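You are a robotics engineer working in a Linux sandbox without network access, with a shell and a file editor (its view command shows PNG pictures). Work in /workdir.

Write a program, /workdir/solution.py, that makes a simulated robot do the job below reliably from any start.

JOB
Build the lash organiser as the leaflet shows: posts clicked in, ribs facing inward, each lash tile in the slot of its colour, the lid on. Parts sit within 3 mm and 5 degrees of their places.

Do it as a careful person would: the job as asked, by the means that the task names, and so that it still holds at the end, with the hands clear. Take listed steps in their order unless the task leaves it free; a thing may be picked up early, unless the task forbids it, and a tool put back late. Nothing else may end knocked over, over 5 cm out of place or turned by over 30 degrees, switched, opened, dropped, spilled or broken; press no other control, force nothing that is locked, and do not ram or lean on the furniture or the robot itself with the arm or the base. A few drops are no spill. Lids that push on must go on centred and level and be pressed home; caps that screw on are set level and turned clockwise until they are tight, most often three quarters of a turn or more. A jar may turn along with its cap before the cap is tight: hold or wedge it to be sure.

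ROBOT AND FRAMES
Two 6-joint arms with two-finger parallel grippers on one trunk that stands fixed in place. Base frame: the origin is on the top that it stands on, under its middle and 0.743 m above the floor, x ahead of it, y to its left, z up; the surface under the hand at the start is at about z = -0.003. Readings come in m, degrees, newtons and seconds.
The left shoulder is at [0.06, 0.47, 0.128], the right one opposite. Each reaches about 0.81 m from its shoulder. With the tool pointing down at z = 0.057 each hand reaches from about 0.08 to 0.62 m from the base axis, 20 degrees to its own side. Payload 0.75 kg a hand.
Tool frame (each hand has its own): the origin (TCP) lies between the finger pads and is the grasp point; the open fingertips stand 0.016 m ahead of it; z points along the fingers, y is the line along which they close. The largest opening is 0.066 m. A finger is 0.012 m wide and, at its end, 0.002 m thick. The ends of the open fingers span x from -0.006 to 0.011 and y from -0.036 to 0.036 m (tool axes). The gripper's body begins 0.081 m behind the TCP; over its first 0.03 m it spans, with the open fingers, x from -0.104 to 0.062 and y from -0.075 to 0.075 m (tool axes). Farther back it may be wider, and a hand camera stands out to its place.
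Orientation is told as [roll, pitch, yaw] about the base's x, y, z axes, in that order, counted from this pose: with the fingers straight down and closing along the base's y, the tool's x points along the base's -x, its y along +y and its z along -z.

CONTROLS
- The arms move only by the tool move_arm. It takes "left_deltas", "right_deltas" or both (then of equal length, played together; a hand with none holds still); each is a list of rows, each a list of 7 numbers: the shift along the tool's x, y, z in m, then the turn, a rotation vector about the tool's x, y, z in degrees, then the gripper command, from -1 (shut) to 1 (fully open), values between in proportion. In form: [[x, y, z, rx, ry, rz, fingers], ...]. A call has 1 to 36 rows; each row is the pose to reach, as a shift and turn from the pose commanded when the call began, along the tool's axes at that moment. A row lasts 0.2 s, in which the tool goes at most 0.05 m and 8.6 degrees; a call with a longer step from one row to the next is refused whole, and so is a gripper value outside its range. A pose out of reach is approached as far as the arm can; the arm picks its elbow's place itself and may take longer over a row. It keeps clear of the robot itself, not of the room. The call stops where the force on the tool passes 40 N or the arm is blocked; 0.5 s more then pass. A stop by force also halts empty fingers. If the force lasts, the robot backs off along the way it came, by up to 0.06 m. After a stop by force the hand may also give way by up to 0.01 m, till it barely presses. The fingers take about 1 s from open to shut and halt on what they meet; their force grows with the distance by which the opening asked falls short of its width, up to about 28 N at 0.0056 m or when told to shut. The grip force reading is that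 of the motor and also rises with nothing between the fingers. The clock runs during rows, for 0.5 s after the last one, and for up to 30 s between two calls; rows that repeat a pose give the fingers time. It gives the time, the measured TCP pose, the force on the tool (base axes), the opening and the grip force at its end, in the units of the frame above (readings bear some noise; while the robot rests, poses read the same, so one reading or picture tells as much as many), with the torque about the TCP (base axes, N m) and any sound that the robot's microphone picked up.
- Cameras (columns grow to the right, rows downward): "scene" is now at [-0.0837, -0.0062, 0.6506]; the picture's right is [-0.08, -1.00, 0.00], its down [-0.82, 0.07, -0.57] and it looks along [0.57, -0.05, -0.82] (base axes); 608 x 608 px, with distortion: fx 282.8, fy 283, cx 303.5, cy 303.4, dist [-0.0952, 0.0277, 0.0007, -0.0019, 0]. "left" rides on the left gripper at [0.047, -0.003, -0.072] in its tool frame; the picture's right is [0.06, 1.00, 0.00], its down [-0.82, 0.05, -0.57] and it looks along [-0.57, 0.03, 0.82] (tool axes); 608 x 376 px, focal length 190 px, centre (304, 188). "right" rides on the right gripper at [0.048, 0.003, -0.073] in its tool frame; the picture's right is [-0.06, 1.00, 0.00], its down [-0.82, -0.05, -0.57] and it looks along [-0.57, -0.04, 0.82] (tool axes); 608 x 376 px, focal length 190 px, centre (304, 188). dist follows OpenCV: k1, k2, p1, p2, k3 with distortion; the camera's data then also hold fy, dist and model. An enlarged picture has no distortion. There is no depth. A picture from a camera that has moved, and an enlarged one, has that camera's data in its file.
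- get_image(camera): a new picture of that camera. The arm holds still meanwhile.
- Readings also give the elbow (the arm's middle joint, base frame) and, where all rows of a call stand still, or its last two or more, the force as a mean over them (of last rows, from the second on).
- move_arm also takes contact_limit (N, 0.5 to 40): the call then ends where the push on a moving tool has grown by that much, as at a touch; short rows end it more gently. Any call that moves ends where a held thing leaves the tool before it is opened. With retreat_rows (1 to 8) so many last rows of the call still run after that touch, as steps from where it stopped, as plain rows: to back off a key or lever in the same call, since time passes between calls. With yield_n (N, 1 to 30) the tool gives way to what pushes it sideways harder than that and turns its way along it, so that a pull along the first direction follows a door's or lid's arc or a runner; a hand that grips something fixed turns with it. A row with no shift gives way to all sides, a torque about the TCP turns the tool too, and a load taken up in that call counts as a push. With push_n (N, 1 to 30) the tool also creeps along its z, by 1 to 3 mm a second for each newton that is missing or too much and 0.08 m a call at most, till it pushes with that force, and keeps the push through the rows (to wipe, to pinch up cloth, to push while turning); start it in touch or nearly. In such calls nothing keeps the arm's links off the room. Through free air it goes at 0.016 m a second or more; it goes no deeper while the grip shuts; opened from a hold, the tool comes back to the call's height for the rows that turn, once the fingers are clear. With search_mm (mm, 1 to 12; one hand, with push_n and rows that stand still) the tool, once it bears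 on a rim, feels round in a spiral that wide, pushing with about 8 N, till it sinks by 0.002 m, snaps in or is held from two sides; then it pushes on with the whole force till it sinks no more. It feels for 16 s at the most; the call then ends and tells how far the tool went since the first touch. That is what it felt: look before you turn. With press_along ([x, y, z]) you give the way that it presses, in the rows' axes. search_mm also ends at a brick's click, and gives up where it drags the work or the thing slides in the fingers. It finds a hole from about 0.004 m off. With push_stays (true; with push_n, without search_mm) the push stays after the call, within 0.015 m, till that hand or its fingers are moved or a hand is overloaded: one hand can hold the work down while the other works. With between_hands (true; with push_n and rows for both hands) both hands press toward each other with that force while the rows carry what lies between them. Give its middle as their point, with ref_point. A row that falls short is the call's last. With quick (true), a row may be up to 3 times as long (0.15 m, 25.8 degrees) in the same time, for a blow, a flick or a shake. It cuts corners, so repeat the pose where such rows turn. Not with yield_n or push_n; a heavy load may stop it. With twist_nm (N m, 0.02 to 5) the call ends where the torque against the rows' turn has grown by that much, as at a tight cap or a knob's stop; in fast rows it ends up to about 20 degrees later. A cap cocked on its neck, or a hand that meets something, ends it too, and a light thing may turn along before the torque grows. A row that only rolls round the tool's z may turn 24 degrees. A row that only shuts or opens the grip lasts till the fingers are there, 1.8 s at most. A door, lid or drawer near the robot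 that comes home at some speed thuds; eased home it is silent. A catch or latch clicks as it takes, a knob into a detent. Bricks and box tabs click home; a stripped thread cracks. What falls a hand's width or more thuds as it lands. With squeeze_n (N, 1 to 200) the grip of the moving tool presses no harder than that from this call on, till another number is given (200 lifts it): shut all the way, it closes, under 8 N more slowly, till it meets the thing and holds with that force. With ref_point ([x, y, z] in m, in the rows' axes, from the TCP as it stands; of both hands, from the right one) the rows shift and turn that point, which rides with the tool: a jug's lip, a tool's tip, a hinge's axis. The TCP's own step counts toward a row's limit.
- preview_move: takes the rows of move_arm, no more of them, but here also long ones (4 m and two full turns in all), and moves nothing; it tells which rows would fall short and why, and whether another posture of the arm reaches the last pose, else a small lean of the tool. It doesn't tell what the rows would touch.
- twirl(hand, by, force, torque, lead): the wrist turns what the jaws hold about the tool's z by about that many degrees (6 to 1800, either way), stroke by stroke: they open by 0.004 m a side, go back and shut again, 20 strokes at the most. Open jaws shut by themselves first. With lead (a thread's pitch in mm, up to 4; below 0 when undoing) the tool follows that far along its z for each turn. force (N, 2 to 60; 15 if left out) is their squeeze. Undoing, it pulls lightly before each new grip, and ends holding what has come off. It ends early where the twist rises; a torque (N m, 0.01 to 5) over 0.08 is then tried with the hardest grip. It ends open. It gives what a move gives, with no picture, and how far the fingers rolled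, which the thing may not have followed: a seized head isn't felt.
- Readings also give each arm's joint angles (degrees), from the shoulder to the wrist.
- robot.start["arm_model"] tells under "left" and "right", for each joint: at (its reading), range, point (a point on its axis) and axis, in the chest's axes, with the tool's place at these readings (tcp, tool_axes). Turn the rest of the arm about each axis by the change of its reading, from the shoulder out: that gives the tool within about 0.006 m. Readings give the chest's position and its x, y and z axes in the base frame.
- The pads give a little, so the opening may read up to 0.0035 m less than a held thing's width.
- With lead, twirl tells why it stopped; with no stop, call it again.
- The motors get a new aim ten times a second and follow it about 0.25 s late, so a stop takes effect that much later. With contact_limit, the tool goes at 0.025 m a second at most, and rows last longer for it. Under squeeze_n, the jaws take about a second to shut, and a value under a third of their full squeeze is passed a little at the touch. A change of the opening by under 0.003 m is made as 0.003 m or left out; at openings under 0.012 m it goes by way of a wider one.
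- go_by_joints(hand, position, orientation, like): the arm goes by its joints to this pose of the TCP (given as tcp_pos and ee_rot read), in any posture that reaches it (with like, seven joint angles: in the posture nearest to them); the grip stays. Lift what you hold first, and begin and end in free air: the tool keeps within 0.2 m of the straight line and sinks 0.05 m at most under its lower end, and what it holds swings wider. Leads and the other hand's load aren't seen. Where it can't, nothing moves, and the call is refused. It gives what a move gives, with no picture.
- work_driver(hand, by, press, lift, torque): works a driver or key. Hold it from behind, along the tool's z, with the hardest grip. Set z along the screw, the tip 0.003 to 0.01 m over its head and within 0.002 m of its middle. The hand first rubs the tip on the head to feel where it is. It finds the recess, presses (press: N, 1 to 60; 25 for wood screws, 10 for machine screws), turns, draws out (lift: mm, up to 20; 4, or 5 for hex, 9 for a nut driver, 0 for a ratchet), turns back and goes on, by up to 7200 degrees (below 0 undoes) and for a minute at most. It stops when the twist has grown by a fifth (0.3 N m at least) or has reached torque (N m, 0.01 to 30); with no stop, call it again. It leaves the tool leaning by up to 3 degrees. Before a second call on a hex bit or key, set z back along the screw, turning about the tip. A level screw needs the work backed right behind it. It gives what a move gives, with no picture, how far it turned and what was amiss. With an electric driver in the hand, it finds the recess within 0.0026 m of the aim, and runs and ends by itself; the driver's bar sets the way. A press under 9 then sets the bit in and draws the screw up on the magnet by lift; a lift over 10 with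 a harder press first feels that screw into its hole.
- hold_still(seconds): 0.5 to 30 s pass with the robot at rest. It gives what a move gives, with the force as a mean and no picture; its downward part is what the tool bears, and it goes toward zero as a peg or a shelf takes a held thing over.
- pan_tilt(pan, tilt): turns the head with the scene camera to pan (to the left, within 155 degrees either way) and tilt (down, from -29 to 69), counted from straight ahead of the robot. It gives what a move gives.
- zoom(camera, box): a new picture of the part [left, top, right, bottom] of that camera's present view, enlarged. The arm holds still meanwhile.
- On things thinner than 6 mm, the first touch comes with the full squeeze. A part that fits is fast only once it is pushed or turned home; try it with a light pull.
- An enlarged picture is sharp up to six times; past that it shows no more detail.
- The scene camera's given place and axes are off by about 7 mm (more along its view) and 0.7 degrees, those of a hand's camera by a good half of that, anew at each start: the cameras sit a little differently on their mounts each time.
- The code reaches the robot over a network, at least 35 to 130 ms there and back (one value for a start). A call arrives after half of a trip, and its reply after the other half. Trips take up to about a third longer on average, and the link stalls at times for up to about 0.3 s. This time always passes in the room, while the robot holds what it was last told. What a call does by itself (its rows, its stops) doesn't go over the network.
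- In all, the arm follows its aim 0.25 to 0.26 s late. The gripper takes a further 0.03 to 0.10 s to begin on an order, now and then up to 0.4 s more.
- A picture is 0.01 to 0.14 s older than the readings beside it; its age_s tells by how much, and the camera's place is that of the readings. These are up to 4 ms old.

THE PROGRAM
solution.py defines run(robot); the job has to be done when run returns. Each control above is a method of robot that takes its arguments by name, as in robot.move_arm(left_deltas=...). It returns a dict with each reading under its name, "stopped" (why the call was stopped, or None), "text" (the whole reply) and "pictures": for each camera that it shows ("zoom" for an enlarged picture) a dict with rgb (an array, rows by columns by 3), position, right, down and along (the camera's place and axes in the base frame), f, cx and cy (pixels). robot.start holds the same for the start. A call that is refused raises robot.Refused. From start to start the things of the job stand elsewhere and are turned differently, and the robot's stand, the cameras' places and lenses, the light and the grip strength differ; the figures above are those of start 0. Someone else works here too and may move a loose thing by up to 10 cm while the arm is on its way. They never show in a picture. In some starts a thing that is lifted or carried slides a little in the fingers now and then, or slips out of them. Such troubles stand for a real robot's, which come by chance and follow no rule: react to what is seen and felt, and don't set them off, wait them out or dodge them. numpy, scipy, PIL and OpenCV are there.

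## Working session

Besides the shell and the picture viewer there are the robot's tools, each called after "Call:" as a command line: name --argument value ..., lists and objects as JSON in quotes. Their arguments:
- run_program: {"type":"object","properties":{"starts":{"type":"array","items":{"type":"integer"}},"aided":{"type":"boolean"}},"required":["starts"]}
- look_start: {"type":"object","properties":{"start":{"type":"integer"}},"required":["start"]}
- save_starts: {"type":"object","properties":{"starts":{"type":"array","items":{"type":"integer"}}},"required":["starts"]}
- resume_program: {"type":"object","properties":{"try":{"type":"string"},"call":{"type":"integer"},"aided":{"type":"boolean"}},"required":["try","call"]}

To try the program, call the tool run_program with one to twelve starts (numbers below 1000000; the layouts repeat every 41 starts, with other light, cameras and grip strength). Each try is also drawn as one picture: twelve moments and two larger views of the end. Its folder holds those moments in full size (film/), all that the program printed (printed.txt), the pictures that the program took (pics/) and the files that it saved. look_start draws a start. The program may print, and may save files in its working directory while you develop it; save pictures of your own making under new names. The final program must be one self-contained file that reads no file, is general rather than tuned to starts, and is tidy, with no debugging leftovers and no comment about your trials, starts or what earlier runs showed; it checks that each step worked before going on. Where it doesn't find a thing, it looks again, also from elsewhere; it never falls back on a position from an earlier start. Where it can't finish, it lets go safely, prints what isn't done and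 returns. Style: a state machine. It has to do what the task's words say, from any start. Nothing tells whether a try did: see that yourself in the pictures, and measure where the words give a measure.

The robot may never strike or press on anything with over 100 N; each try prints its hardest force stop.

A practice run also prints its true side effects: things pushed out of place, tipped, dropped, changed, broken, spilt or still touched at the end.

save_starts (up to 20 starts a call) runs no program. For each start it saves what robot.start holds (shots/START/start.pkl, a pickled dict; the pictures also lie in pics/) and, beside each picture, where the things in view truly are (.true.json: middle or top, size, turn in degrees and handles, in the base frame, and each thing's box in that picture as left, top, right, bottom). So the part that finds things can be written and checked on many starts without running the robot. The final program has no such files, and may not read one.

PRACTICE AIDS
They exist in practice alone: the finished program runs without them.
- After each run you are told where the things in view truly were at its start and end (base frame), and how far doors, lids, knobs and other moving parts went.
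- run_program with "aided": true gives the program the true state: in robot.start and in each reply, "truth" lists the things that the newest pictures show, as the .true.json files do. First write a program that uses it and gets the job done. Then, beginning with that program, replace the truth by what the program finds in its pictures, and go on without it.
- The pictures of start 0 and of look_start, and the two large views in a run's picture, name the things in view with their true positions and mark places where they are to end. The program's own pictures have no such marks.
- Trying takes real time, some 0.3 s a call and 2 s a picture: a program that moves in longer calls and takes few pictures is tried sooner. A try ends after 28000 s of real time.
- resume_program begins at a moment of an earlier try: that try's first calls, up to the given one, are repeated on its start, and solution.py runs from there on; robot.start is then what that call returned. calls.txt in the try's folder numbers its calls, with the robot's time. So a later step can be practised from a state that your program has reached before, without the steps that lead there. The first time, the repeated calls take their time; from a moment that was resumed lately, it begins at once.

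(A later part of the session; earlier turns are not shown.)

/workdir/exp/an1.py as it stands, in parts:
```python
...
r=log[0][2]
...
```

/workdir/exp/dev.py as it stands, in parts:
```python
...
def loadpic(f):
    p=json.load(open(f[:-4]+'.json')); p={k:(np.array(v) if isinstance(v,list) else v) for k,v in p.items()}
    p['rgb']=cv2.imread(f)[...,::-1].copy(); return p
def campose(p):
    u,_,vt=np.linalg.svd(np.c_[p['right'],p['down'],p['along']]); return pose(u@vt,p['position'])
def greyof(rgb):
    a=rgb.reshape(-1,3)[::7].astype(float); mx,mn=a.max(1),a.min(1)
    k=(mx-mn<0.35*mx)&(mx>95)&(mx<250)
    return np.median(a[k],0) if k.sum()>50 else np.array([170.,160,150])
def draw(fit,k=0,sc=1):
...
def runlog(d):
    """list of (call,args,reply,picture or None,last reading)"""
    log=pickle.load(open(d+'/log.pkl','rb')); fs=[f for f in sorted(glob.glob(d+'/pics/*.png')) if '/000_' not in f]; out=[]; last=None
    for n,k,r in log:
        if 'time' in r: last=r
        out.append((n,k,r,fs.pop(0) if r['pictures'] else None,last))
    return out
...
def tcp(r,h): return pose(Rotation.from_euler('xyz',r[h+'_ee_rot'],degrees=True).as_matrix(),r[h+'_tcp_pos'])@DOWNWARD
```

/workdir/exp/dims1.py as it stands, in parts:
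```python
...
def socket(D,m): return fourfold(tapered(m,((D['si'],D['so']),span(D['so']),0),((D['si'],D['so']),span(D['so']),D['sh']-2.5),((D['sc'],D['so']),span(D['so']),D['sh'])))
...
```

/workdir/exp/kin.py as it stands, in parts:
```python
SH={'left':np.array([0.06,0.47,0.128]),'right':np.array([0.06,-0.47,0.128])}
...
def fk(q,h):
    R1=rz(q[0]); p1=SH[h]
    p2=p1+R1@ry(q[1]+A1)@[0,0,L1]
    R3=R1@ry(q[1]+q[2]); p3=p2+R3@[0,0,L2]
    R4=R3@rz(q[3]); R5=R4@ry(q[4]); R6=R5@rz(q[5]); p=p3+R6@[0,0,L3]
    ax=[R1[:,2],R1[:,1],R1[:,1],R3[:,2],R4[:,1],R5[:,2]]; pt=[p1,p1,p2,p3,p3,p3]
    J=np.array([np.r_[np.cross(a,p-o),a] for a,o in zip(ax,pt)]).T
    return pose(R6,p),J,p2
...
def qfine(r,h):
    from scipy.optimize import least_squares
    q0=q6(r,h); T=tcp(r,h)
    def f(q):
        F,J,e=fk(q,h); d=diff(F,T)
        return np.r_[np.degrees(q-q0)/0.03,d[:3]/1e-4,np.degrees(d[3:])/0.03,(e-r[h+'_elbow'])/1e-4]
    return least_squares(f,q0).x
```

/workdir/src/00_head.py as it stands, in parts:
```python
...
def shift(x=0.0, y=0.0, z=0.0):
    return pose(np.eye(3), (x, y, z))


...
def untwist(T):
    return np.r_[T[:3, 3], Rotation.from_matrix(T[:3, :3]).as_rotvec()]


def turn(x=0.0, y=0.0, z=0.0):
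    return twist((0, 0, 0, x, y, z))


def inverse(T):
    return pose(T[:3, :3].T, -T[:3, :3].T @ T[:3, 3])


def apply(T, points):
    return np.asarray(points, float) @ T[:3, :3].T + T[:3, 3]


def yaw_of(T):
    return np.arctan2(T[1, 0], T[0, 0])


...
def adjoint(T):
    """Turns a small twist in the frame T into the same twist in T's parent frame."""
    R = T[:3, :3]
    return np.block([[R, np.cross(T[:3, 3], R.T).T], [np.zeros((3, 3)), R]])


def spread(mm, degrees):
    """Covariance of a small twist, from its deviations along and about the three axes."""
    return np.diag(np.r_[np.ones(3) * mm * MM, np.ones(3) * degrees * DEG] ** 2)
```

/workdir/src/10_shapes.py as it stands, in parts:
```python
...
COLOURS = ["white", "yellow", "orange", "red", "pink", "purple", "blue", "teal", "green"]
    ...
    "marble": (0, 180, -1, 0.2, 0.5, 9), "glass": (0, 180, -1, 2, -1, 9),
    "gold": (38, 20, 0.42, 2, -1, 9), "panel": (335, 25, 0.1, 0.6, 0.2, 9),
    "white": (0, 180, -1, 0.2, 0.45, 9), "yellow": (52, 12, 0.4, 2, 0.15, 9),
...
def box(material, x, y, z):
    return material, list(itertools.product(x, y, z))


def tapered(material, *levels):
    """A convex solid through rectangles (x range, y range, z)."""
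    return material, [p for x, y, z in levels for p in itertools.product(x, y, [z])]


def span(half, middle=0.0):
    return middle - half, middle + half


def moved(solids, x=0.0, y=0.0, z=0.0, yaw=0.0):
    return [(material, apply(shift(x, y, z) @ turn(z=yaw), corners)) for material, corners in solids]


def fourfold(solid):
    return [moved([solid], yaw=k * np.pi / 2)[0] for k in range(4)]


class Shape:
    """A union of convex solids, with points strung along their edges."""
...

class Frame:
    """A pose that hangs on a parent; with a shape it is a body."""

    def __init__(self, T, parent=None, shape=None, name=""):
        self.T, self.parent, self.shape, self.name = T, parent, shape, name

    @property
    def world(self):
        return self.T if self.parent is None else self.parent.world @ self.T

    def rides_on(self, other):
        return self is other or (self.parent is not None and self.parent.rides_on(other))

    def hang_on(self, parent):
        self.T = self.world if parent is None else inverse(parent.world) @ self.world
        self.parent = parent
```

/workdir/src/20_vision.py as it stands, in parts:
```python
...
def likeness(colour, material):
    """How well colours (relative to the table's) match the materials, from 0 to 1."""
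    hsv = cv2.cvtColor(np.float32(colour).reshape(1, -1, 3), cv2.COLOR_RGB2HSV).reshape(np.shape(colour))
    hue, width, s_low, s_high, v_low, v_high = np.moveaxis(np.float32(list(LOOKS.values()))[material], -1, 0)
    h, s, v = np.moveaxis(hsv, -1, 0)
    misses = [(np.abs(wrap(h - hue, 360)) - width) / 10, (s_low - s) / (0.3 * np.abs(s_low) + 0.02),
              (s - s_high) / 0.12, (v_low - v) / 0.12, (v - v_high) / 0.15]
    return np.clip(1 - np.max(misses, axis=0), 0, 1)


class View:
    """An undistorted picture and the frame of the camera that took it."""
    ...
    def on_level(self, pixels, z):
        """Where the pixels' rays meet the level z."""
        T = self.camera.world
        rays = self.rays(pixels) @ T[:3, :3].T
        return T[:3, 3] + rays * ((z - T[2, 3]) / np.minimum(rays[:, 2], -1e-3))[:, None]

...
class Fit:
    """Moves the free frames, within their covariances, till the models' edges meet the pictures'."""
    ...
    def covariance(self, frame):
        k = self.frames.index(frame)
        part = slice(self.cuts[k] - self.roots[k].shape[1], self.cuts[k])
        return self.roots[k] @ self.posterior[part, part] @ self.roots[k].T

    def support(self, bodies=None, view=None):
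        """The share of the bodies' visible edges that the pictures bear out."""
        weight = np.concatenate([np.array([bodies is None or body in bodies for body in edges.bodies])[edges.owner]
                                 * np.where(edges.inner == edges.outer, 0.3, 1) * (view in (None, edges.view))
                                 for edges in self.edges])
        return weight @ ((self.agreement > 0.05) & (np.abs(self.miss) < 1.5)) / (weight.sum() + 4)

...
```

View /workdir/v/a.jpg

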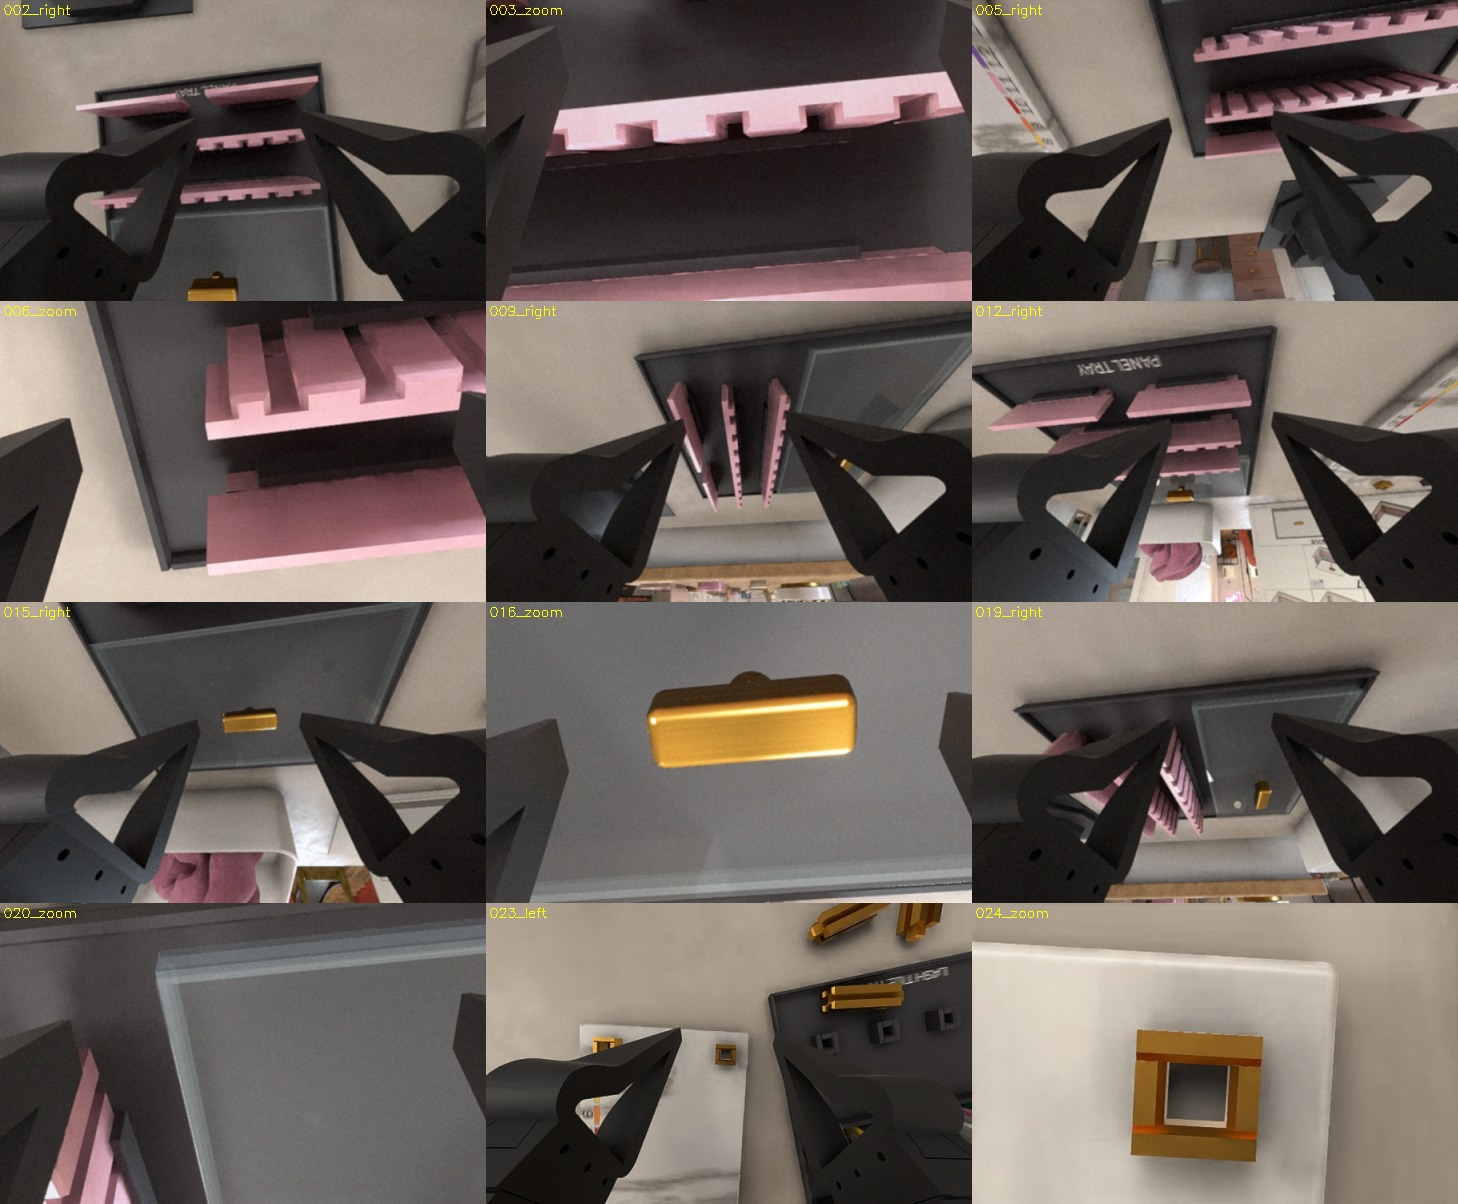

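```bash
cd /workdir && cat exp/dims1.py | head -12; cat > /tmp/t.py <<'E'
exec(open('/workdir/exp/dev.py').read())
P='runs/006_start0/pics/'
g=greyof(loadpic(P+'019_right.png')['rgb'][:80]); print(g)
for f,pts in (('003_zoom',[(200,138),(400,115),(260,170),(100,50)]),('006_zoom',[(300,158),(400,270),(150,330)]),('002_right',[(150,125),(500,50)]),('016_zoom',[(330,160),(100,100),(500,370)])):
    im=cv2.blur(loadpic(P+f+'.png')['rgb'],(5,5))
    for x,y in pts: print(f,im[y,x],cv2.cvtColor(np.float32(im[y,x]/g)[None,None],cv2.COLOR_RGB2HSV)[0,0])
# tray geometry
J=pickle.load(open('exp/dims2.pkl','rb'))
def truth(s): return json.load(open(f'shots/{s}/pics/000_scene.true.json'))['things']
def loc(s,j,f,name,pts):
    p=loadpic(f'runs/008_start{s}/pics/{f}_zoom.png'); v=View(p,Frame(J[j][0][0]),1); t=[t for t in truth(s) if name in t['name']][0]
    T=shift(*t['centre'][:2],t['foot_top_z'][0])@turn(z=t['yaw']*DEG)
    for x,y,z in pts: print(s,name,(x,y),apply(inverse(T),v.on_level(np.array([x,y])/0.9,T[2,3]+z*MM))[0]*1000)
loc(0,0,'005','white',[(466,89,5),(479,399,5),(96,445,5),(168,357,10),(251,348,10),(333,337,10),(414,327,10),(135,268,8),(458,231,8),(457,200,12),(456,132,12),(447,124,12)])
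loc(3,4,'005','white',[(480,69,5),(518,401,5),(124,460,5),(191,367,10),(447,330,10),(142,274,8),(485,226,8),(482,193,12),(476,123,12)])
loc(0,1,'006','lid',[(24,146,5),(325,114,5),(484,407,5),(120,455,5),(175,315,10),(365,287,10),(163,404,10),(254,394,10),(342,383,10),(424,370,10),(84,280,6),(209,192,6)])
for s in range(20):
    tr=truth(s); t=[t for t in tr if 'lid' in t['name']][0]; e=[x['centre'] for x in tr if 'end p' in x['name']]; d=np.array(t['centre'])-np.mean(e,0)
    T=shift(*t['centre'])@turn(z=np.arctan2(d[1],d[0])-np.pi/2)
    if s<6: print([np.round(apply(inverse(T),x['centre'])[:2]*1000,1).tolist() for x in tr if 'panel' in x['name']],t['yaw'],round(yaw_of(T)/DEG,1))
E
python3 /tmp/t.py
```

```text
exec(open('/workdir/exp/dev.py').read())
D=dict(sx=102,sy=49.5,so=9,sh=10,si=4.5,sc=6,fx=122,y0=-83,y1=67,lp=19,lw=8,l0=-67,l1=-61,fh=16)
def socket(D,m): return fourfold(tapered(m,((D['si'],D['so']),span(D['so']),0),((D['si'],D['so']),span(D['so']),D['sh']-2.5),((D['sc'],D['so']),span(D['so']),D['sh'])))
def build(D):
    s=[box('marble',span(D['fx']),(D['y0'],D['y1']),(-D['fh'],0))]
    for a in (-1,1):
        for b in (-1,1): s+=moved(socket(D,'gold'),a*D['sx'],b*D['sy'])
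    s+=[box(c,span(D['lw'],(k-4)*D['lp']),(D['l0'],D['l1']),(-1,0.1)) for k,c in enumerate(COLOURS) if k]
    return {'foot':s}
if __name__=='__main__':
  items=[]
  for s in (0,1,3,6,8,12,15,18):
[159. 147. 136.]
003_zoom [232 211 220] [247.82   0.11   1.62]
003_zoom [233 205 214] [263.75   0.11   1.57]
003_zoom [227 196 213] [264.31   0.15   1.57]
003_zoom [63 57 58] [253.13   0.09   0.43]
006_zoom [249 201 207] [313.28   0.13   1.57]
006_zoom [132  84  87] [344.17   0.31   0.83]
006_zoom [222 207 190] [124.18   0.01   1.41]
002_right [167 147 150] [269.33   0.09   1.1 ]
002_right [153 141 129] [46.54  0.01  0.96]
016_zoom [189 138  51] [41.57  0.68  1.19]
016_zoom [103 102 102] [212.95   0.14   0.75]
016_zoom [220 212 203] [207.78   0.07   1.49]
0 white (466, 89) [  91.31 -126.19    5.  ]
0 white (479, 399) [-187.72 -127.49    5.  ]
0 white (96, 445) [-185.47  123.18    5.  ]
0 white (168, 357) [-128.93   82.4    10.  ]
0 white (251, 348) [-129.84   26.53   10.  ]
0 white (333, 337) [-129.07  -29.2    10.  ]
0 white (414, 327) [-129.    -84.98   10.  ]
0 white (135, 268) [-50.62 116.52   8.  ]
0 white (458, 231) [ -50.9  -116.97    8.  ]
0 white (457, 200) [ -25.29 -117.48   12.  ]
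0 white (456, 132) [  41.   -118.14   12.  ]
0 white (447, 124) [  50.19 -111.23   12.  ]
3 white (480, 69) [  90.58 -126.36    5.  ]
3 white (518, 401) [-186.94 -125.72    5.  ]
3 white (124, 460) [-184.45  123.76    5.  ]
3 white (191, 367) [-128.38   81.37   10.  ]
3 white (447, 330) [-130.02  -85.25   10.  ]
3 white (142, 274) [-50.1  116.75   8.  ]
3 white (485, 226) [ -51.89 -117.41    8.  ]
3 white (482, 193) [ -26.88 -118.32   12.  ]
3 white (476, 123) [  34.82 -119.62   12.  ]
0 lid (24, 146) [-124.98   69.41    5.  ]
0 lid (325, 114) [125.66  69.29   5.  ]
0 lid (484, 407) [ 127.05 -208.14    5.  ]
0 lid (120, 455) [-126.91 -208.79    5.  ]
0 lid (175, 315) [ -58.77 -108.76   10.  ]
0 lid (365, 287) [  84.41 -104.34   10.  ]
0 lid (163, 404) [ -89.23 -177.95   10.  ]
0 lid (254, 394) [ -25.93 -179.07   10.  ]
0 lid (342, 383) [  36.38 -179.15   10.  ]
0 lid (424, 370) [  96.11 -177.13   10.  ]
0 lid (84, 280) [-113.01  -66.92    6.  ]
0 lid (209, 192) [4.58 1.45 6.  ]
[[0.4, -90.2], [58.1, -177.0], [-0.4, -134.2], [-58.1, -175.7]] -87.0 -86.4
[[-0.1, -90.1], [58.1, -175.8], [-0.1, -134.1], [-58.1, -175.5]] -87.0 -87.4
[[-0.1, -90.0], [58.0, -176.1], [0.4, -134.1], [-58.0, -176.1]] -88.0 -88.0
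[[-0.1, -89.1], [58.1, -175.6], [-0.6, -133.2], [-58.1, -176.0]] -87.0 -86.7
[[-0.5, -90.0], [58.0, -176.7], [-0.8, -134.0], [-58.0, -176.4]] -88.0 -88.4
[[0.5, -90.4], [57.8, -176.4], [-0.4, -134.6], [-57.8, -176.2]] -95.0 -95.4
```

```bash
cd /workdir && python3 - <<'E'
import re
s=open('src/10_shapes.py').read()
s=s.replace('"panel": (335, 25, 0.1, 0.6, 0.2, 9)','"panel": (316, 48, 0.06, 0.6, 0.15, 9)')
s=s.replace('''class Frame:''','''def socket(material):
    return fourfold(tapered(material, ((4.5, 8.5), span(8.5), 0), ((4.5, 8.5), span(8.5), 7.5),
                            ((5.45, 8.5), span(8.5), 10)))


def panel(half_length):
    return [box("panel", span(half_length), span(2), (11, 42)), box("panel", span(half_length - 5.5), span(2), (0, 12))]


def rib(start, end):
    return tapered("panel", ((start, end), (0, 7), 0.01), ((start, end), (0, 7), 39.5),
                   ((start + 1.45, end - 1.45), (0, 7), 42))


def finger(side):
    """The origin is on the pad, level with the tool's."""
    return [tapered("finger", ((-1.7, 8.2), (-0.08 * side, 1.85 * side), 16),
                    ((-26.2, 21.9), (6.84 * side, 31.8 * side), -52)),
            box("robot", (4, 26), (6.5 * side, 27 * side), (-59, -39)),
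            box("robot", (-29, 19), (7.5 * side, 31 * side), (-81, -52))]


CORNERS = [(102, 50), (-102, 50), (-102, -50), (102, -50)]
TRAY = [box("tray", span(139), span(126), (-6, 0))] + [
    box("tray", x, y, (-6, 5)) for side in (-1, 1)
    for x, y in ((span(2, 137 * side), span(126)), (span(139), span(2, 124 * side)))]

FOOT = Shape([box("marble", span(122), (-83, 67), (-16, 0))]
             + [solid for corner in CORNERS for solid in moved(socket("gold"), *corner)]
             + [box(colour, span(8.3, 20 * k - 80), (-65.8, -61.2), (-1, 0.1))
                for k, colour in enumerate(COLOURS) if colour != "white"])
POST = Shape(fourfold(tapered("gold", ((2.57, 9), (2.57, 9), 0), ((2.57, 9), (2.57, 9), 55.1),
                              ((3.9, 8.3), (3.9, 8.3), 58)))
             + [box("gold", span(4.5), span(4.5), (0, 57)),
                tapered("gold", (span(2.75), span(2.75), -9), (span(4), span(4), -7.3), (span(4), span(4), 1))])
SIDE = Shape(panel(97.3) + [rib(max(x + 3.05, -91), min(x + 16.95, 91)) for x in range(-100, 100, 20)])
END = Shape(panel(45.3))
TILES = {colour: Shape([box(colour, span(47), span(2.55), (0, 64))]) for colour in COLOURS}
LID = Shape([box("gold", span(18), span(6), (24, 36)), box("robot", span(5), span(5), (5, 24)),
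             box("glass", span(115), span(63), (0, 6))])
TILE_TRAY = Shape(TRAY + [box("tray", span(8.5, -81), span(8.5, y), (0, 10)) for y in (-84, -28, 28, 84)]
                  + [box("tray", span(2, x), span(118), (0, 8)) for x in (-3, 99)]
                  + [box("tray", span(5, x), span(118), (0, 12)) for x in (18, 78)])
PANEL_TRAY = Shape(TRAY + [box("tray", span(9, x + 2.5), span(71), (0, 10)) for x in (-23, -67)]
                   + [box("tray", span(6, -107), span(30, y), (0, 10)) for y in (-58, 58)])
FINGERS = {side: Shape(finger(side)) for side in (-1, 1)}


class Frame:''')
open('src/10_shapes.py','w').write(s)
s=open('src/20_vision.py').read()
s=s.replace('''    h, s, v = np.moveaxis(hsv, -1, 0)
''','''    h, s, v = np.moveaxis(hsv, -1, 0)
    s = s - 0.025 / (v + 0.03)
''')
open('src/20_vision.py','w').write(s)
s=open('exp/dev.py').read()
s=s.replace("    return np.median(a[k],0) if k.sum()>50 else np.array([170.,160,150])","    g=np.median(a[k],0) if k.sum()>50 else np.array([170.,160,150])\n    return g.mean()*(g/g.mean())**0.7")
open('exp/dev.py','w').write(s)
E
cat > exp/an2.py <<'E'
exec(open('/workdir/exp/dev.py').read())
exec(open('/workdir/exp/kin.py').read())
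def truth(s): return json.load(open(f'shots/{s}/pics/000_scene.true.json'))['things']
out={}
for s in (0,1,3,6,8,12,15,18):
    L=runlog(f'runs/008_start{s}'); t=truth(s)[0]
    foot=Frame(shift(*t['centre'][:2],t['foot_top_z'][0]+0.016)@turn(z=t['yaw']*DEG)@shift(y=0.008),shape=FOOT)
    p=loadpic([x[3] for x in L if x[0]=='zoom'][0]); sc=[]
    for fl in (0,np.pi):
        foot.T=shift(*t['centre'][:2],t['foot_top_z'][0]+0.016)@turn(z=t['yaw']*DEG+fl)@shift(y=0.008)
        v=View(p,Frame(campose(p)),greyof(p['rgb'])); sc.append((Fit([v],[foot],[foot],{v.camera:spread(8,.7)},300).score,foot.T))
    foot.T=max(sc,key=lambda a:a[0])[1]
    for h in ('left','right'):
        Z=[x for x in L if x[3] and x[1]['camera']==h]
        tool=Frame(np.eye(4)); M=inverse(tcp(Z[0][4],h))@campose(loadpic(Z[0][3])); cam=Frame(M,tool); g=greyof(loadpic(Z[0][3])['rgb'])
        fs=[Frame(None,tool,FINGERS[k]) for k in (-1,1)]; cov=spread([3,3,5],0.4)
        def setf(r):
            for f,k in zip(fs,(-1,1)): f.T=shift(y=k*r[h+'_opening']/2)
        for k in (0,2):
            setf(Z[k][4]); vs=[View(loadpic(z[3]),cam,g) for z in Z[k:k+2]]
            f=Fit(vs,fs,fs,{cam:cov},200); cov=f.covariance(cam)*4
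        d=untwist(inverse(M)@cam.T); print(s,h,round(f.support(),2),d[:3]/MM,d[3:]/DEG,np.sqrt(np.diag(cov/4))/np.r_[[MM]*3,[DEG]*3])
        rows=[]
        for z in Z:
            if z[0]=='zoom': continue
            setf(z[4]); T=tcp(z[4],h); v=View(loadpic(z[3]),cam,g); best=None
            for start in [np.eye(4)]+[r['E'] for r in rows[-2:]]:
                tool.T=T@start; f=Fit([v],fs+[foot],[foot],{tool:spread(6,2.5)},500)
                f=Fit([v],fs+[foot],[foot],{tool:spread(4,2)},100)
                if best is None or f.score>best[0].score: best=f,tool.T
            f,W=best; rows.append(dict(q=qfine(z[4],h),T=T,E=inverse(T)@W,cov=f.covariance(tool),sup=f.support(),n=len(f.miss)))
            d=untwist(rows[-1]['E'])
            if s<2: print('   ',round(f.support(),2),len(f.miss),np.round(rows[-1]['q']/DEG),d[:3]/MM,d[3:]/DEG,np.sqrt(np.diag(rows[-1]['cov'])[:3]).max().round(4))
        out[s,h]=rows
pickle.dump(out,open('exp/an2.pkl','wb'))
E
time python3 exp/an2.py
```

```text
0 left 0.79 [ -0.1   -4.05 -10.13] [ 0.15 -0.02  0.12] [0.16 0.15 0.2  0.1  0.09 0.06]Traceback (most recent call last):
  File "/workdir/exp/an2.py", line 31, in <module>
    f,W=best; rows.append(dict(q=qfine(z[4],h),T=T,E=inverse(T)@W,cov=f.covariance(tool),sup=f.support(),n=len(f.miss)))
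                                 ~~~~~^^^^^^^^
  File "<string>", line 29, in qfine
    return func(*args, **kwargs)
    vector_fun = VectorFunction(
        fun_wrapped,
    ...<6 lines>...
        workers=workers
    )
    self._update_fun()
    ~~~~~~~~~~~~~~~~^^
    self.f = self.fun_wrapped(xp_copy(self.x))
             ~~~~~~~~~~~~~~~~^^^^^^^^^^^^^^^^^
    return np.atleast_1d(self.fun(x))
                         ~~~~~~~~^^^
    return self.f(x, *self.args, **self.kwargs)
           ~~~~~~^^^^^^^^^^^^^^^^^^^^^^^^^^^^^^
  File "<string>", line 27, in f
  File "<string>", line 17, in diff
NameError: name 'Rot' is not defined

real	0m1.113s
user	0m1.335s
sys	0m0.111s
```

```bash
cd /workdir && echo "Rot=Rotation
def truth(s): return json.load(open(f'/workdir/shots/{s}/pics/000_scene.true.json'))['things']" >> exp/dev.py && export OMP_NUM_THREADS=1 && time python3 exp/an2.py
```

```text
0 left 0.79 [ -0.1   -4.05 -10.13] [ 0.15 -0.02  0.12] [0.16 0.15 0.2  0.1  0.09 0.06]
    0.81 125 [-65.  29.  72.   4.  64. -11.] [ 1.03 -1.54 -1.66] [ 1.52 -0.56  0.31] 0.0018
    0.87 102 [-65.  29.  71.   4.  64. -12.] [ 1.79 -1.58 -1.46] [ 1.56 -0.44  0.29] 0.0016
    0.82 161 [-72.  31.  68.  35.  87.  81.] [-3.7  -3.46  2.25] [-0.56 -1.97  0.9 ] 0.0015
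    0.79 141 [-70.  30.  69.  36.  89.  83.] [-3.36 -3.3   3.22] [-0.77 -2.14  0.99] 0.0019
    0.84 178 [-74.  33.  66.  33.  85.  80.] [-3.76 -3.51  1.77] [-0.59 -1.85  0.91] 0.0014
    0.85 153 [-64.  15.  93.  11.  58. -35.] [ 2.57 -0.94 -1.62] [1.44 0.17 0.14] 0.001
    0.91 148 [-62.  13.  96.  13.  60. -33.] [ 2.62 -1.33 -1.16] [1.42 0.07 0.13] 0.0012
    0.87 151 [-65.  16.  92.   9.  56. -37.] [ 2.44 -0.3  -1.58] [1.42 0.23 0.06] 0.0009
    0.78 73 [-72.  11.  96.   8.  66. -45.] [ 3.72 -2.32 -1.98] [1.27 0.58 0.48] 0.003
    0.8 162 [-61.  24.  73.  11.  67. 147.] [-2.9  -0.08 -0.93] [-1.92  0.03  0.36] 0.0017
    0.93 153 [ -66.   28.   68.    2.   87. -108.] [2.28 2.94 0.61] [0.43 2.12 0.93] 0.0018
    0.86 119 [-69.  -2. 116.  27.  36. 137.] [-1.87  0.18 -2.45] [-1.19  0.   -0.37] 0.0021
0 right 0.81 [-2.91  4.07 -1.3 ] [0.18 0.05 0.37] [0.14 0.14 0.14 0.09 0.09 0.05]
    0.67 40 [ 49. -16. 132.  16.  38. -31.] [-4.97  1.7   0.24] [ 0.03 -0.28 -1.82] 0.0032
    0.0 1 [ 50. -16. 132.  17.  38. -31.] [0. 0. 0.] [0. 0. 0.] 0.004
    0.74 152 [  66.   32.   59.  -10.   77. -140.] [ 5.26 -5.38 -3.68] [-0.35  1.07 -0.49] 0.0018
    0.79 165 [  68.   32.   60.   -8.   79. -139.] [ 5.47 -4.51 -5.03] [-0.04  1.25 -0.41] 0.0021
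    0.69 188 [  65.   35.   56.  -12.   76. -142.] [ 5.48 -5.32 -3.71] [-0.45  1.12 -0.59] 0.0016
    0.75 187 [  66.   29.   71.  -21.   59. -136.] [ 6.14 -7.11 -3.35] [-0.24  1.19 -0.94] 0.0014
    0.72 174 [  68.   26.   73.  -19.   61. -134.] [ 7.13 -6.63 -4.05] [-0.04  0.93 -0.72] 0.0016
    0.72 152 [  65.   29.   70.  -22.   58. -138.] [ 7.17 -7.84 -0.9 ] [-0.74  0.48 -1.13] 0.002
    0.83 115 [70. 40. 46. -0. 95. 31.] [-5.71  4.09 -5.42] [ 0.04 -0.33 -0.16] 0.0028
    0.77 170 [ 50.  34.  57.  -5.  92. -79.] [-4.4  -2.99 -3.74] [ 0.88  1.67 -0.07] 0.0017
    0.6 83 [ 44.   5. 106.   9.  56. -31.] [-5.63  3.43  0.75] [ 1.4   0.13 -1.16] 0.0025
    0.88 206 [68. 24. 74.  1. 78. -2.] [-8.    1.07 -5.69] [ 0.63  0.17 -0.83] 0.002
1 left 0.88 [-4.34 -1.23  3.57] [0.06 0.06 0.18] [0.18 0.12 0.13 0.09 0.11 0.06]
    0.73 115 [-76.  37.  54.  12.  88. -81.] [ 4.8  -4.86 -0.54] [ 0.21 -0.23 -0.49] 0.0026
    0.83 128 [-76.  37.  54.  12.  88. -81.] [ 4.07 -3.89 -0.12] [ 0.31  0.21 -0.53] 0.0018
    0.79 221 [-70.  19.  85.  31.  70.  99.] [-4.01  3.   -1.33] [-0.86  0.59 -0.27] 0.0018
    0.74 192 [-68.  17.  87.  33.  71. 101.] [-3.41  3.5  -1.83] [-0.65  0.54 -0.17] 0.0021
    0.74 157 [-72.  20.  84.  29.  67.  98.] [-3.96  4.08 -0.54] [-0.8   0.37 -0.28] 0.0017
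    0.9 270 [-62.  21.  79.  -2.  82.  89.] [-4.93  0.98  1.09] [-0.56  0.5  -0.5 ] 0.0009
    0.88 233 [-60.  19.  80.  -1.  84.  91.] [-5.63  1.01  1.04] [-0.42  1.29 -0.4 ] 0.0019
    0.83 132 [-64.  22.  77.  -5.  81.  87.] [-5.27  0.24  2.86] [-0.99  0.51 -0.48] 0.0011
    0.75 91 [-68.  -4. 117.   8.  32. 168.] [ 0.41  5.62 -0.18] [0.24 0.82 0.1 ] 0.002
    0.79 153 [-70.  31.  62.   3.  73. 171.] [0.57 5.61 0.69] [ 0.13  0.77 -0.26] 0.0015
    0.89 187 [-61.  18.  83.  -2.  80.  68.] [-4.6  -1.39  0.93] [-0.66  0.43 -0.42] 0.0017
    0.8 150 [-63.  28.  70. -10.  74.  50.] [-4.75 -2.49  2.37] [-0.78  0.05 -0.46] 0.0015
1 right 0.75 [2.07 2.04 3.5 ] [ 0.22  0.3  -0.18] [0.12 0.11 0.15 0.08 0.08 0.05]
    0.75 130 [ 66.   6. 107.   1.  41.  -2.] [-0.83  6.46 -2.6 ] [-0.45 -1.89  3.23] 0.0012
    0.76 116 [ 66.   6. 107.   1.  41.  -2.] [-0.53  6.38 -2.66] [-0.5  -1.85  3.21] 0.0013
    0.75 148 [ 50.   8. 100.  28.  54. 119.] [ 3.31 -3.16 -2.8 ] [-1.64  2.55  3.04] 0.002
    0.74 166 [ 52.   7. 101.  30.  56. 121.] [ 3.38 -3.12 -2.44] [-1.28  2.71  2.99] 0.0018
    0.83 192 [ 48.  10.  98.  27.  52. 118.] [ 2.83 -1.77 -3.19] [-1.49  2.49  3.02] 0.0015
    0.63 130 [ 42.  20.  80.   8.  79. -77.] [-5.66  1.65 -2.84] [ 0.59 -1.54  2.57] 0.0018
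    0.73 143 [ 44.  19.  82.   9.  81. -75.] [-5.26  3.43 -0.8 ] [ 1.15 -2.12  2.29] 0.0016
    0.66 89 [ 40.  22.  79.   5.  77. -78.] [-3.98  4.09 -4.09] [ 1.64 -1.36  2.73] 0.0033
    0.8 127 [ 69.  42.  43.  -3. 104. 160.] [ 5.33 -7.05  0.9 ] [1.   2.55 1.69] 0.0017
    0.8 100 [ 51. -12. 130.  14.  32. -23.] [-1.26  4.64 -5.8 ] [ 0.62 -1.55  3.43] 0.002
    0.82 133 [49. 19. 86. 31. 91. 63.] [6.59 2.34 2.  ] [-3.01  0.9   1.84] 0.0016
    0.78 165 [56. 39. 47. 15. 98. 81.] [8.65 0.18 0.52] [-2.84  0.96  1.68] 0.0018
3 left 0.9 [0.2  0.7  1.78] [ 0.11  0.03 -0.04] [0.12 0.12 0.13 0.08 0.08 0.05]
3 right 0.89 [-1.14  1.81  2.1 ] [ 0.34 -0.44 -0.28] [0.16 0.13 0.14 0.09 0.1  0.05]
6 left 0.93 [-1.29 -4.23 -2.79] [-0.28  0.23  0.3 ] [0.11 0.11 0.15 0.08 0.07 0.05]
6 right 0.82 [2.99 4.05 2.64] [-0.11 -0.12 -0.33] [0.14 0.15 0.13 0.1  0.09 0.06]
8 left 0.91 [ 0.94 -1.59  6.44] [-0.23 -0.19  0.16] [0.09 0.1  0.14 0.07 0.06 0.05]
8 right 0.91 [ 0.56 -1.32  7.66] [-0.27 -0.04 -0.  ] [0.13 0.11 0.11 0.08 0.08 0.05]
12 left 0.75 [-0.34  2.68 -1.05] [ 0.46 -0.11  0.01] [0.16 0.18 0.16 0.11 0.1  0.06]
12 right 0.87 [ 2.8  -1.6  -7.22] [-0.14 -0.07  0.05] [0.14 0.13 0.15 0.09 0.08 0.05]
15 left 0.63 [-3.09  0.76 -3.21] [-0.2  -0.26 -0.  ] [0.19 0.17 0.16 0.11 0.11 0.07]
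15 right 0.86 [ 0.4  -4.67 -0.19] [-0.2   0.15  0.07] [0.11 0.11 0.14 0.08 0.07 0.05]
18 left 0.84 [-3.63 -1.56  1.55] [0.03 0.17 0.02] [0.1  0.1  0.13 0.07 0.06 0.05]
18 right 0.82 [-0.47  1.17 -1.32] [0.11 0.7  0.2 ] [0.12 0.12 0.15 0.08 0.07 0.05]
real	0m29.736s
user	0m29.071s
sys	0m0.245s
```

```bash
cd /workdir && cat > exp/an3.py <<'E'
exec(open('/workdir/exp/dev.py').read())
exec(open('/workdir/exp/kin.py').read())
from scipy.optimize import minimize
from scipy.linalg import block_diag
out=pickle.load(open('exp/an2.pkl','rb'))
def feats(q,h):
    T,J,e=fk(q,h); R=T[:3,:3]; W=block_diag(R.T,R.T); F={}
    Jt=W@J
    for j in range(6): F[f'off{j}']=Jt[:,j:j+1]
    F['ecc']=np.c_[Jt*np.sin(q),Jt*np.cos(q)]
    c=T[:3,3]-0.1*R[:,2]; Jc=J[:3]+np.cross(J[3:].T,c-T[:3,3]).T
    for j in (1,2,3,4): F[f'sag{j}']=Jt[:,j:j+1]*-Jc[2,j]/(0.45,0.3,0.1,0.1)[j-1]
    F['bxy']=W[:,:2]*MM/DEG; F['bz']=W[:,2:3]*MM/DEG; F['txy']=np.eye(6)[:,:2]*MM/DEG;F['tz']=np.eye(6)[:,2:3]*MM/DEG; F['trot']=np.eye(6)[:,3:5]
    F['btilt']=adjoint(inverse(T)@shift(*SH[h]))[:,3:5]; F['fyaw']=adjoint(inverse(T)@shift(.32,-.04))[:,5:]
    F['wrot']=W[:,3:5]
    return F,Jt
data=[]
for (s,h),rows in out.items():
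    rows=[r for r in rows if r['sup']>0.68 and r['n']>80]
    Fs=[feats(r['q'],h) for r in rows]
    data.append(({k:np.vstack([f[0][k] for f in Fs]) for k in Fs[0][0]},np.concatenate([untwist(r['E']) for r in rows]),block_diag(*[r['cov'] for r in rows]),block_diag(*[f[1]@f[1].T for f in Fs])))
keys=list(data[0][0]); 
def K(x,d): return sum(d[0][k]@d[0][k].T*(x[i]*DEG)**2 for i,k in enumerate(keys))+d[2]*x[-3]**2+d[3]*(x[-2]*DEG)**2+np.diag(np.tile([1,1,1,0,0,0],len(d[1])//6))*(x[-1]*MM)**2
def nll(x):
    t=0
    for d in data: k=K(x,d); t+=d[1]@np.linalg.solve(k,d[1])+np.linalg.slogdet(k)[1]
    return t/2
r=minimize(nll,np.r_[np.ones(len(keys))*0.5,1,0.1,0.2],method='L-BFGS-B'); print({k:round(abs(float(v)),2) for k,v in zip(keys+['noise','back','wmm'],r.x)})
P=[]
for d in data:
    a=np.linalg.solve(K(r.x,d),d[1]); P.append(np.concatenate([d[0][k].T@a*(r.x[i]*DEG)**2/DEG for i,k in enumerate(keys) if k!='ecc']))
print([k for k in keys if k!='ecc']);print(np.mean(P,0)); print(np.std(P,0))
print(np.std(np.concatenate([d[1] for d in data]).reshape(-1,6),0)/np.r_[[MM]*3,[DEG]*3],np.abs(np.concatenate([d[1] for d in data]).reshape(-1,6)).max(0)/np.r_[[MM]*3,[DEG]*3])
print(np.array(P)[:,:10])
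E
export OMP_NUM_THREADS=1; time python3 exp/an3.py
```

```text
{'off0': 0.67, 'off1': 0.0, 'off2': 0.3, 'off3': 2.1, 'off4': 1.4, 'off5': 1.5, 'ecc': 0.02, 'sag1': 0.1, 'sag2': 0.0, 'sag3': 0.1, 'sag4': 0.0, 'bxy': 4.68, 'bz': 0.75, 'txy': 0.07, 'tz': 0.0, 'trot': 0.16, 'btilt': 0.26, 'fyaw': 0.32, 'wrot': 0.05, 'noise': 0.48, 'back': 0.0, 'wmm': 0.27}
['off0', 'off1', 'off2', 'off3', 'off4', 'off5', 'sag1', 'sag2', 'sag3', 'sag4', 'bxy', 'bz', 'txy', 'tz', 'trot', 'btilt', 'fyaw', 'wrot']
[ 0.12  0.   -0.08 -0.57 -0.48  0.24  0.   -0.   -0.02 -0.   -1.78  0.88  0.08  0.01 -0.    0.   -0.01  0.18  0.    0.08 -0.06  0.01  0.  ]
[0.61 0.   0.26 2.02 1.31 1.48 0.06 0.   0.05 0.   5.05 2.91 0.47 0.02 0.02 0.   0.1  0.07 0.21 0.24 0.18 0.02 0.01]
[3.98 4.81 2.92 1.77 1.59 1.71] [ 9.48 16.62 10.05  5.12  4.47  4.1 ]
[[ 0.39  0.   -0.2  -1.85 -0.86  1.5   0.03 -0.   -0.03  0.  ]
 [ 0.45 -0.   -0.49 -1.8   0.01 -0.07 -0.01 -0.   -0.01  0.  ]
 [-0.32  0.    0.18  0.1  -0.9  -0.7  -0.03 -0.   -0.14 -0.  ]
 [-0.63 -0.    0.38  1.88 -2.09  1.    0.02  0.    0.06 -0.  ]
 [-0.18 -0.    0.1   0.76 -1.17 -0.34 -0.03 -0.   -0.07 -0.  ]
 [-0.59 -0.   -0.27  2.52 -1.69  0.87 -0.01 -0.    0.   -0.  ]
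 [-0.68  0.    0.02  2.34 -0.05  0.72  0.06 -0.    0.02 -0.  ]
 [ 0.64  0.   -0.29 -2.36  0.46 -1.86  0.02 -0.   -0.02  0.  ]
 [ 0.06 -0.   -0.54  0.04  0.26 -0.64 -0.06 -0.    0.01 -0.  ]
 [ 0.52 -0.   -0.08 -2.27  0.33  0.89 -0.03  0.    0.06  0.  ]
 [-0.7  -0.    0.2   2.49  1.15 -1.14 -0.02  0.   -0.09  0.  ]
 [ 0.1   0.   -0.06 -1.93  1.02 -0.46  0.05 -0.    0.01 -0.  ]
 [ 0.48 -0.    0.23 -2.08  2.13 -0.34 -0.15  0.   -0.05  0.  ]
 [ 0.75  0.   -0.28 -2.16 -2.4  -1.62  0.11 -0.    0.03 -0.  ]
 [ 0.04  0.    0.14 -0.59 -1.76  1.79  0.04 -0.   -0.08  0.  ]
 [ 1.59 -0.   -0.24 -4.2  -2.17  4.32  0.03 -0.   -0.02 -0.  ]]
real	0m22.112s
user	0m21.697s
sys	0m0.088s
```

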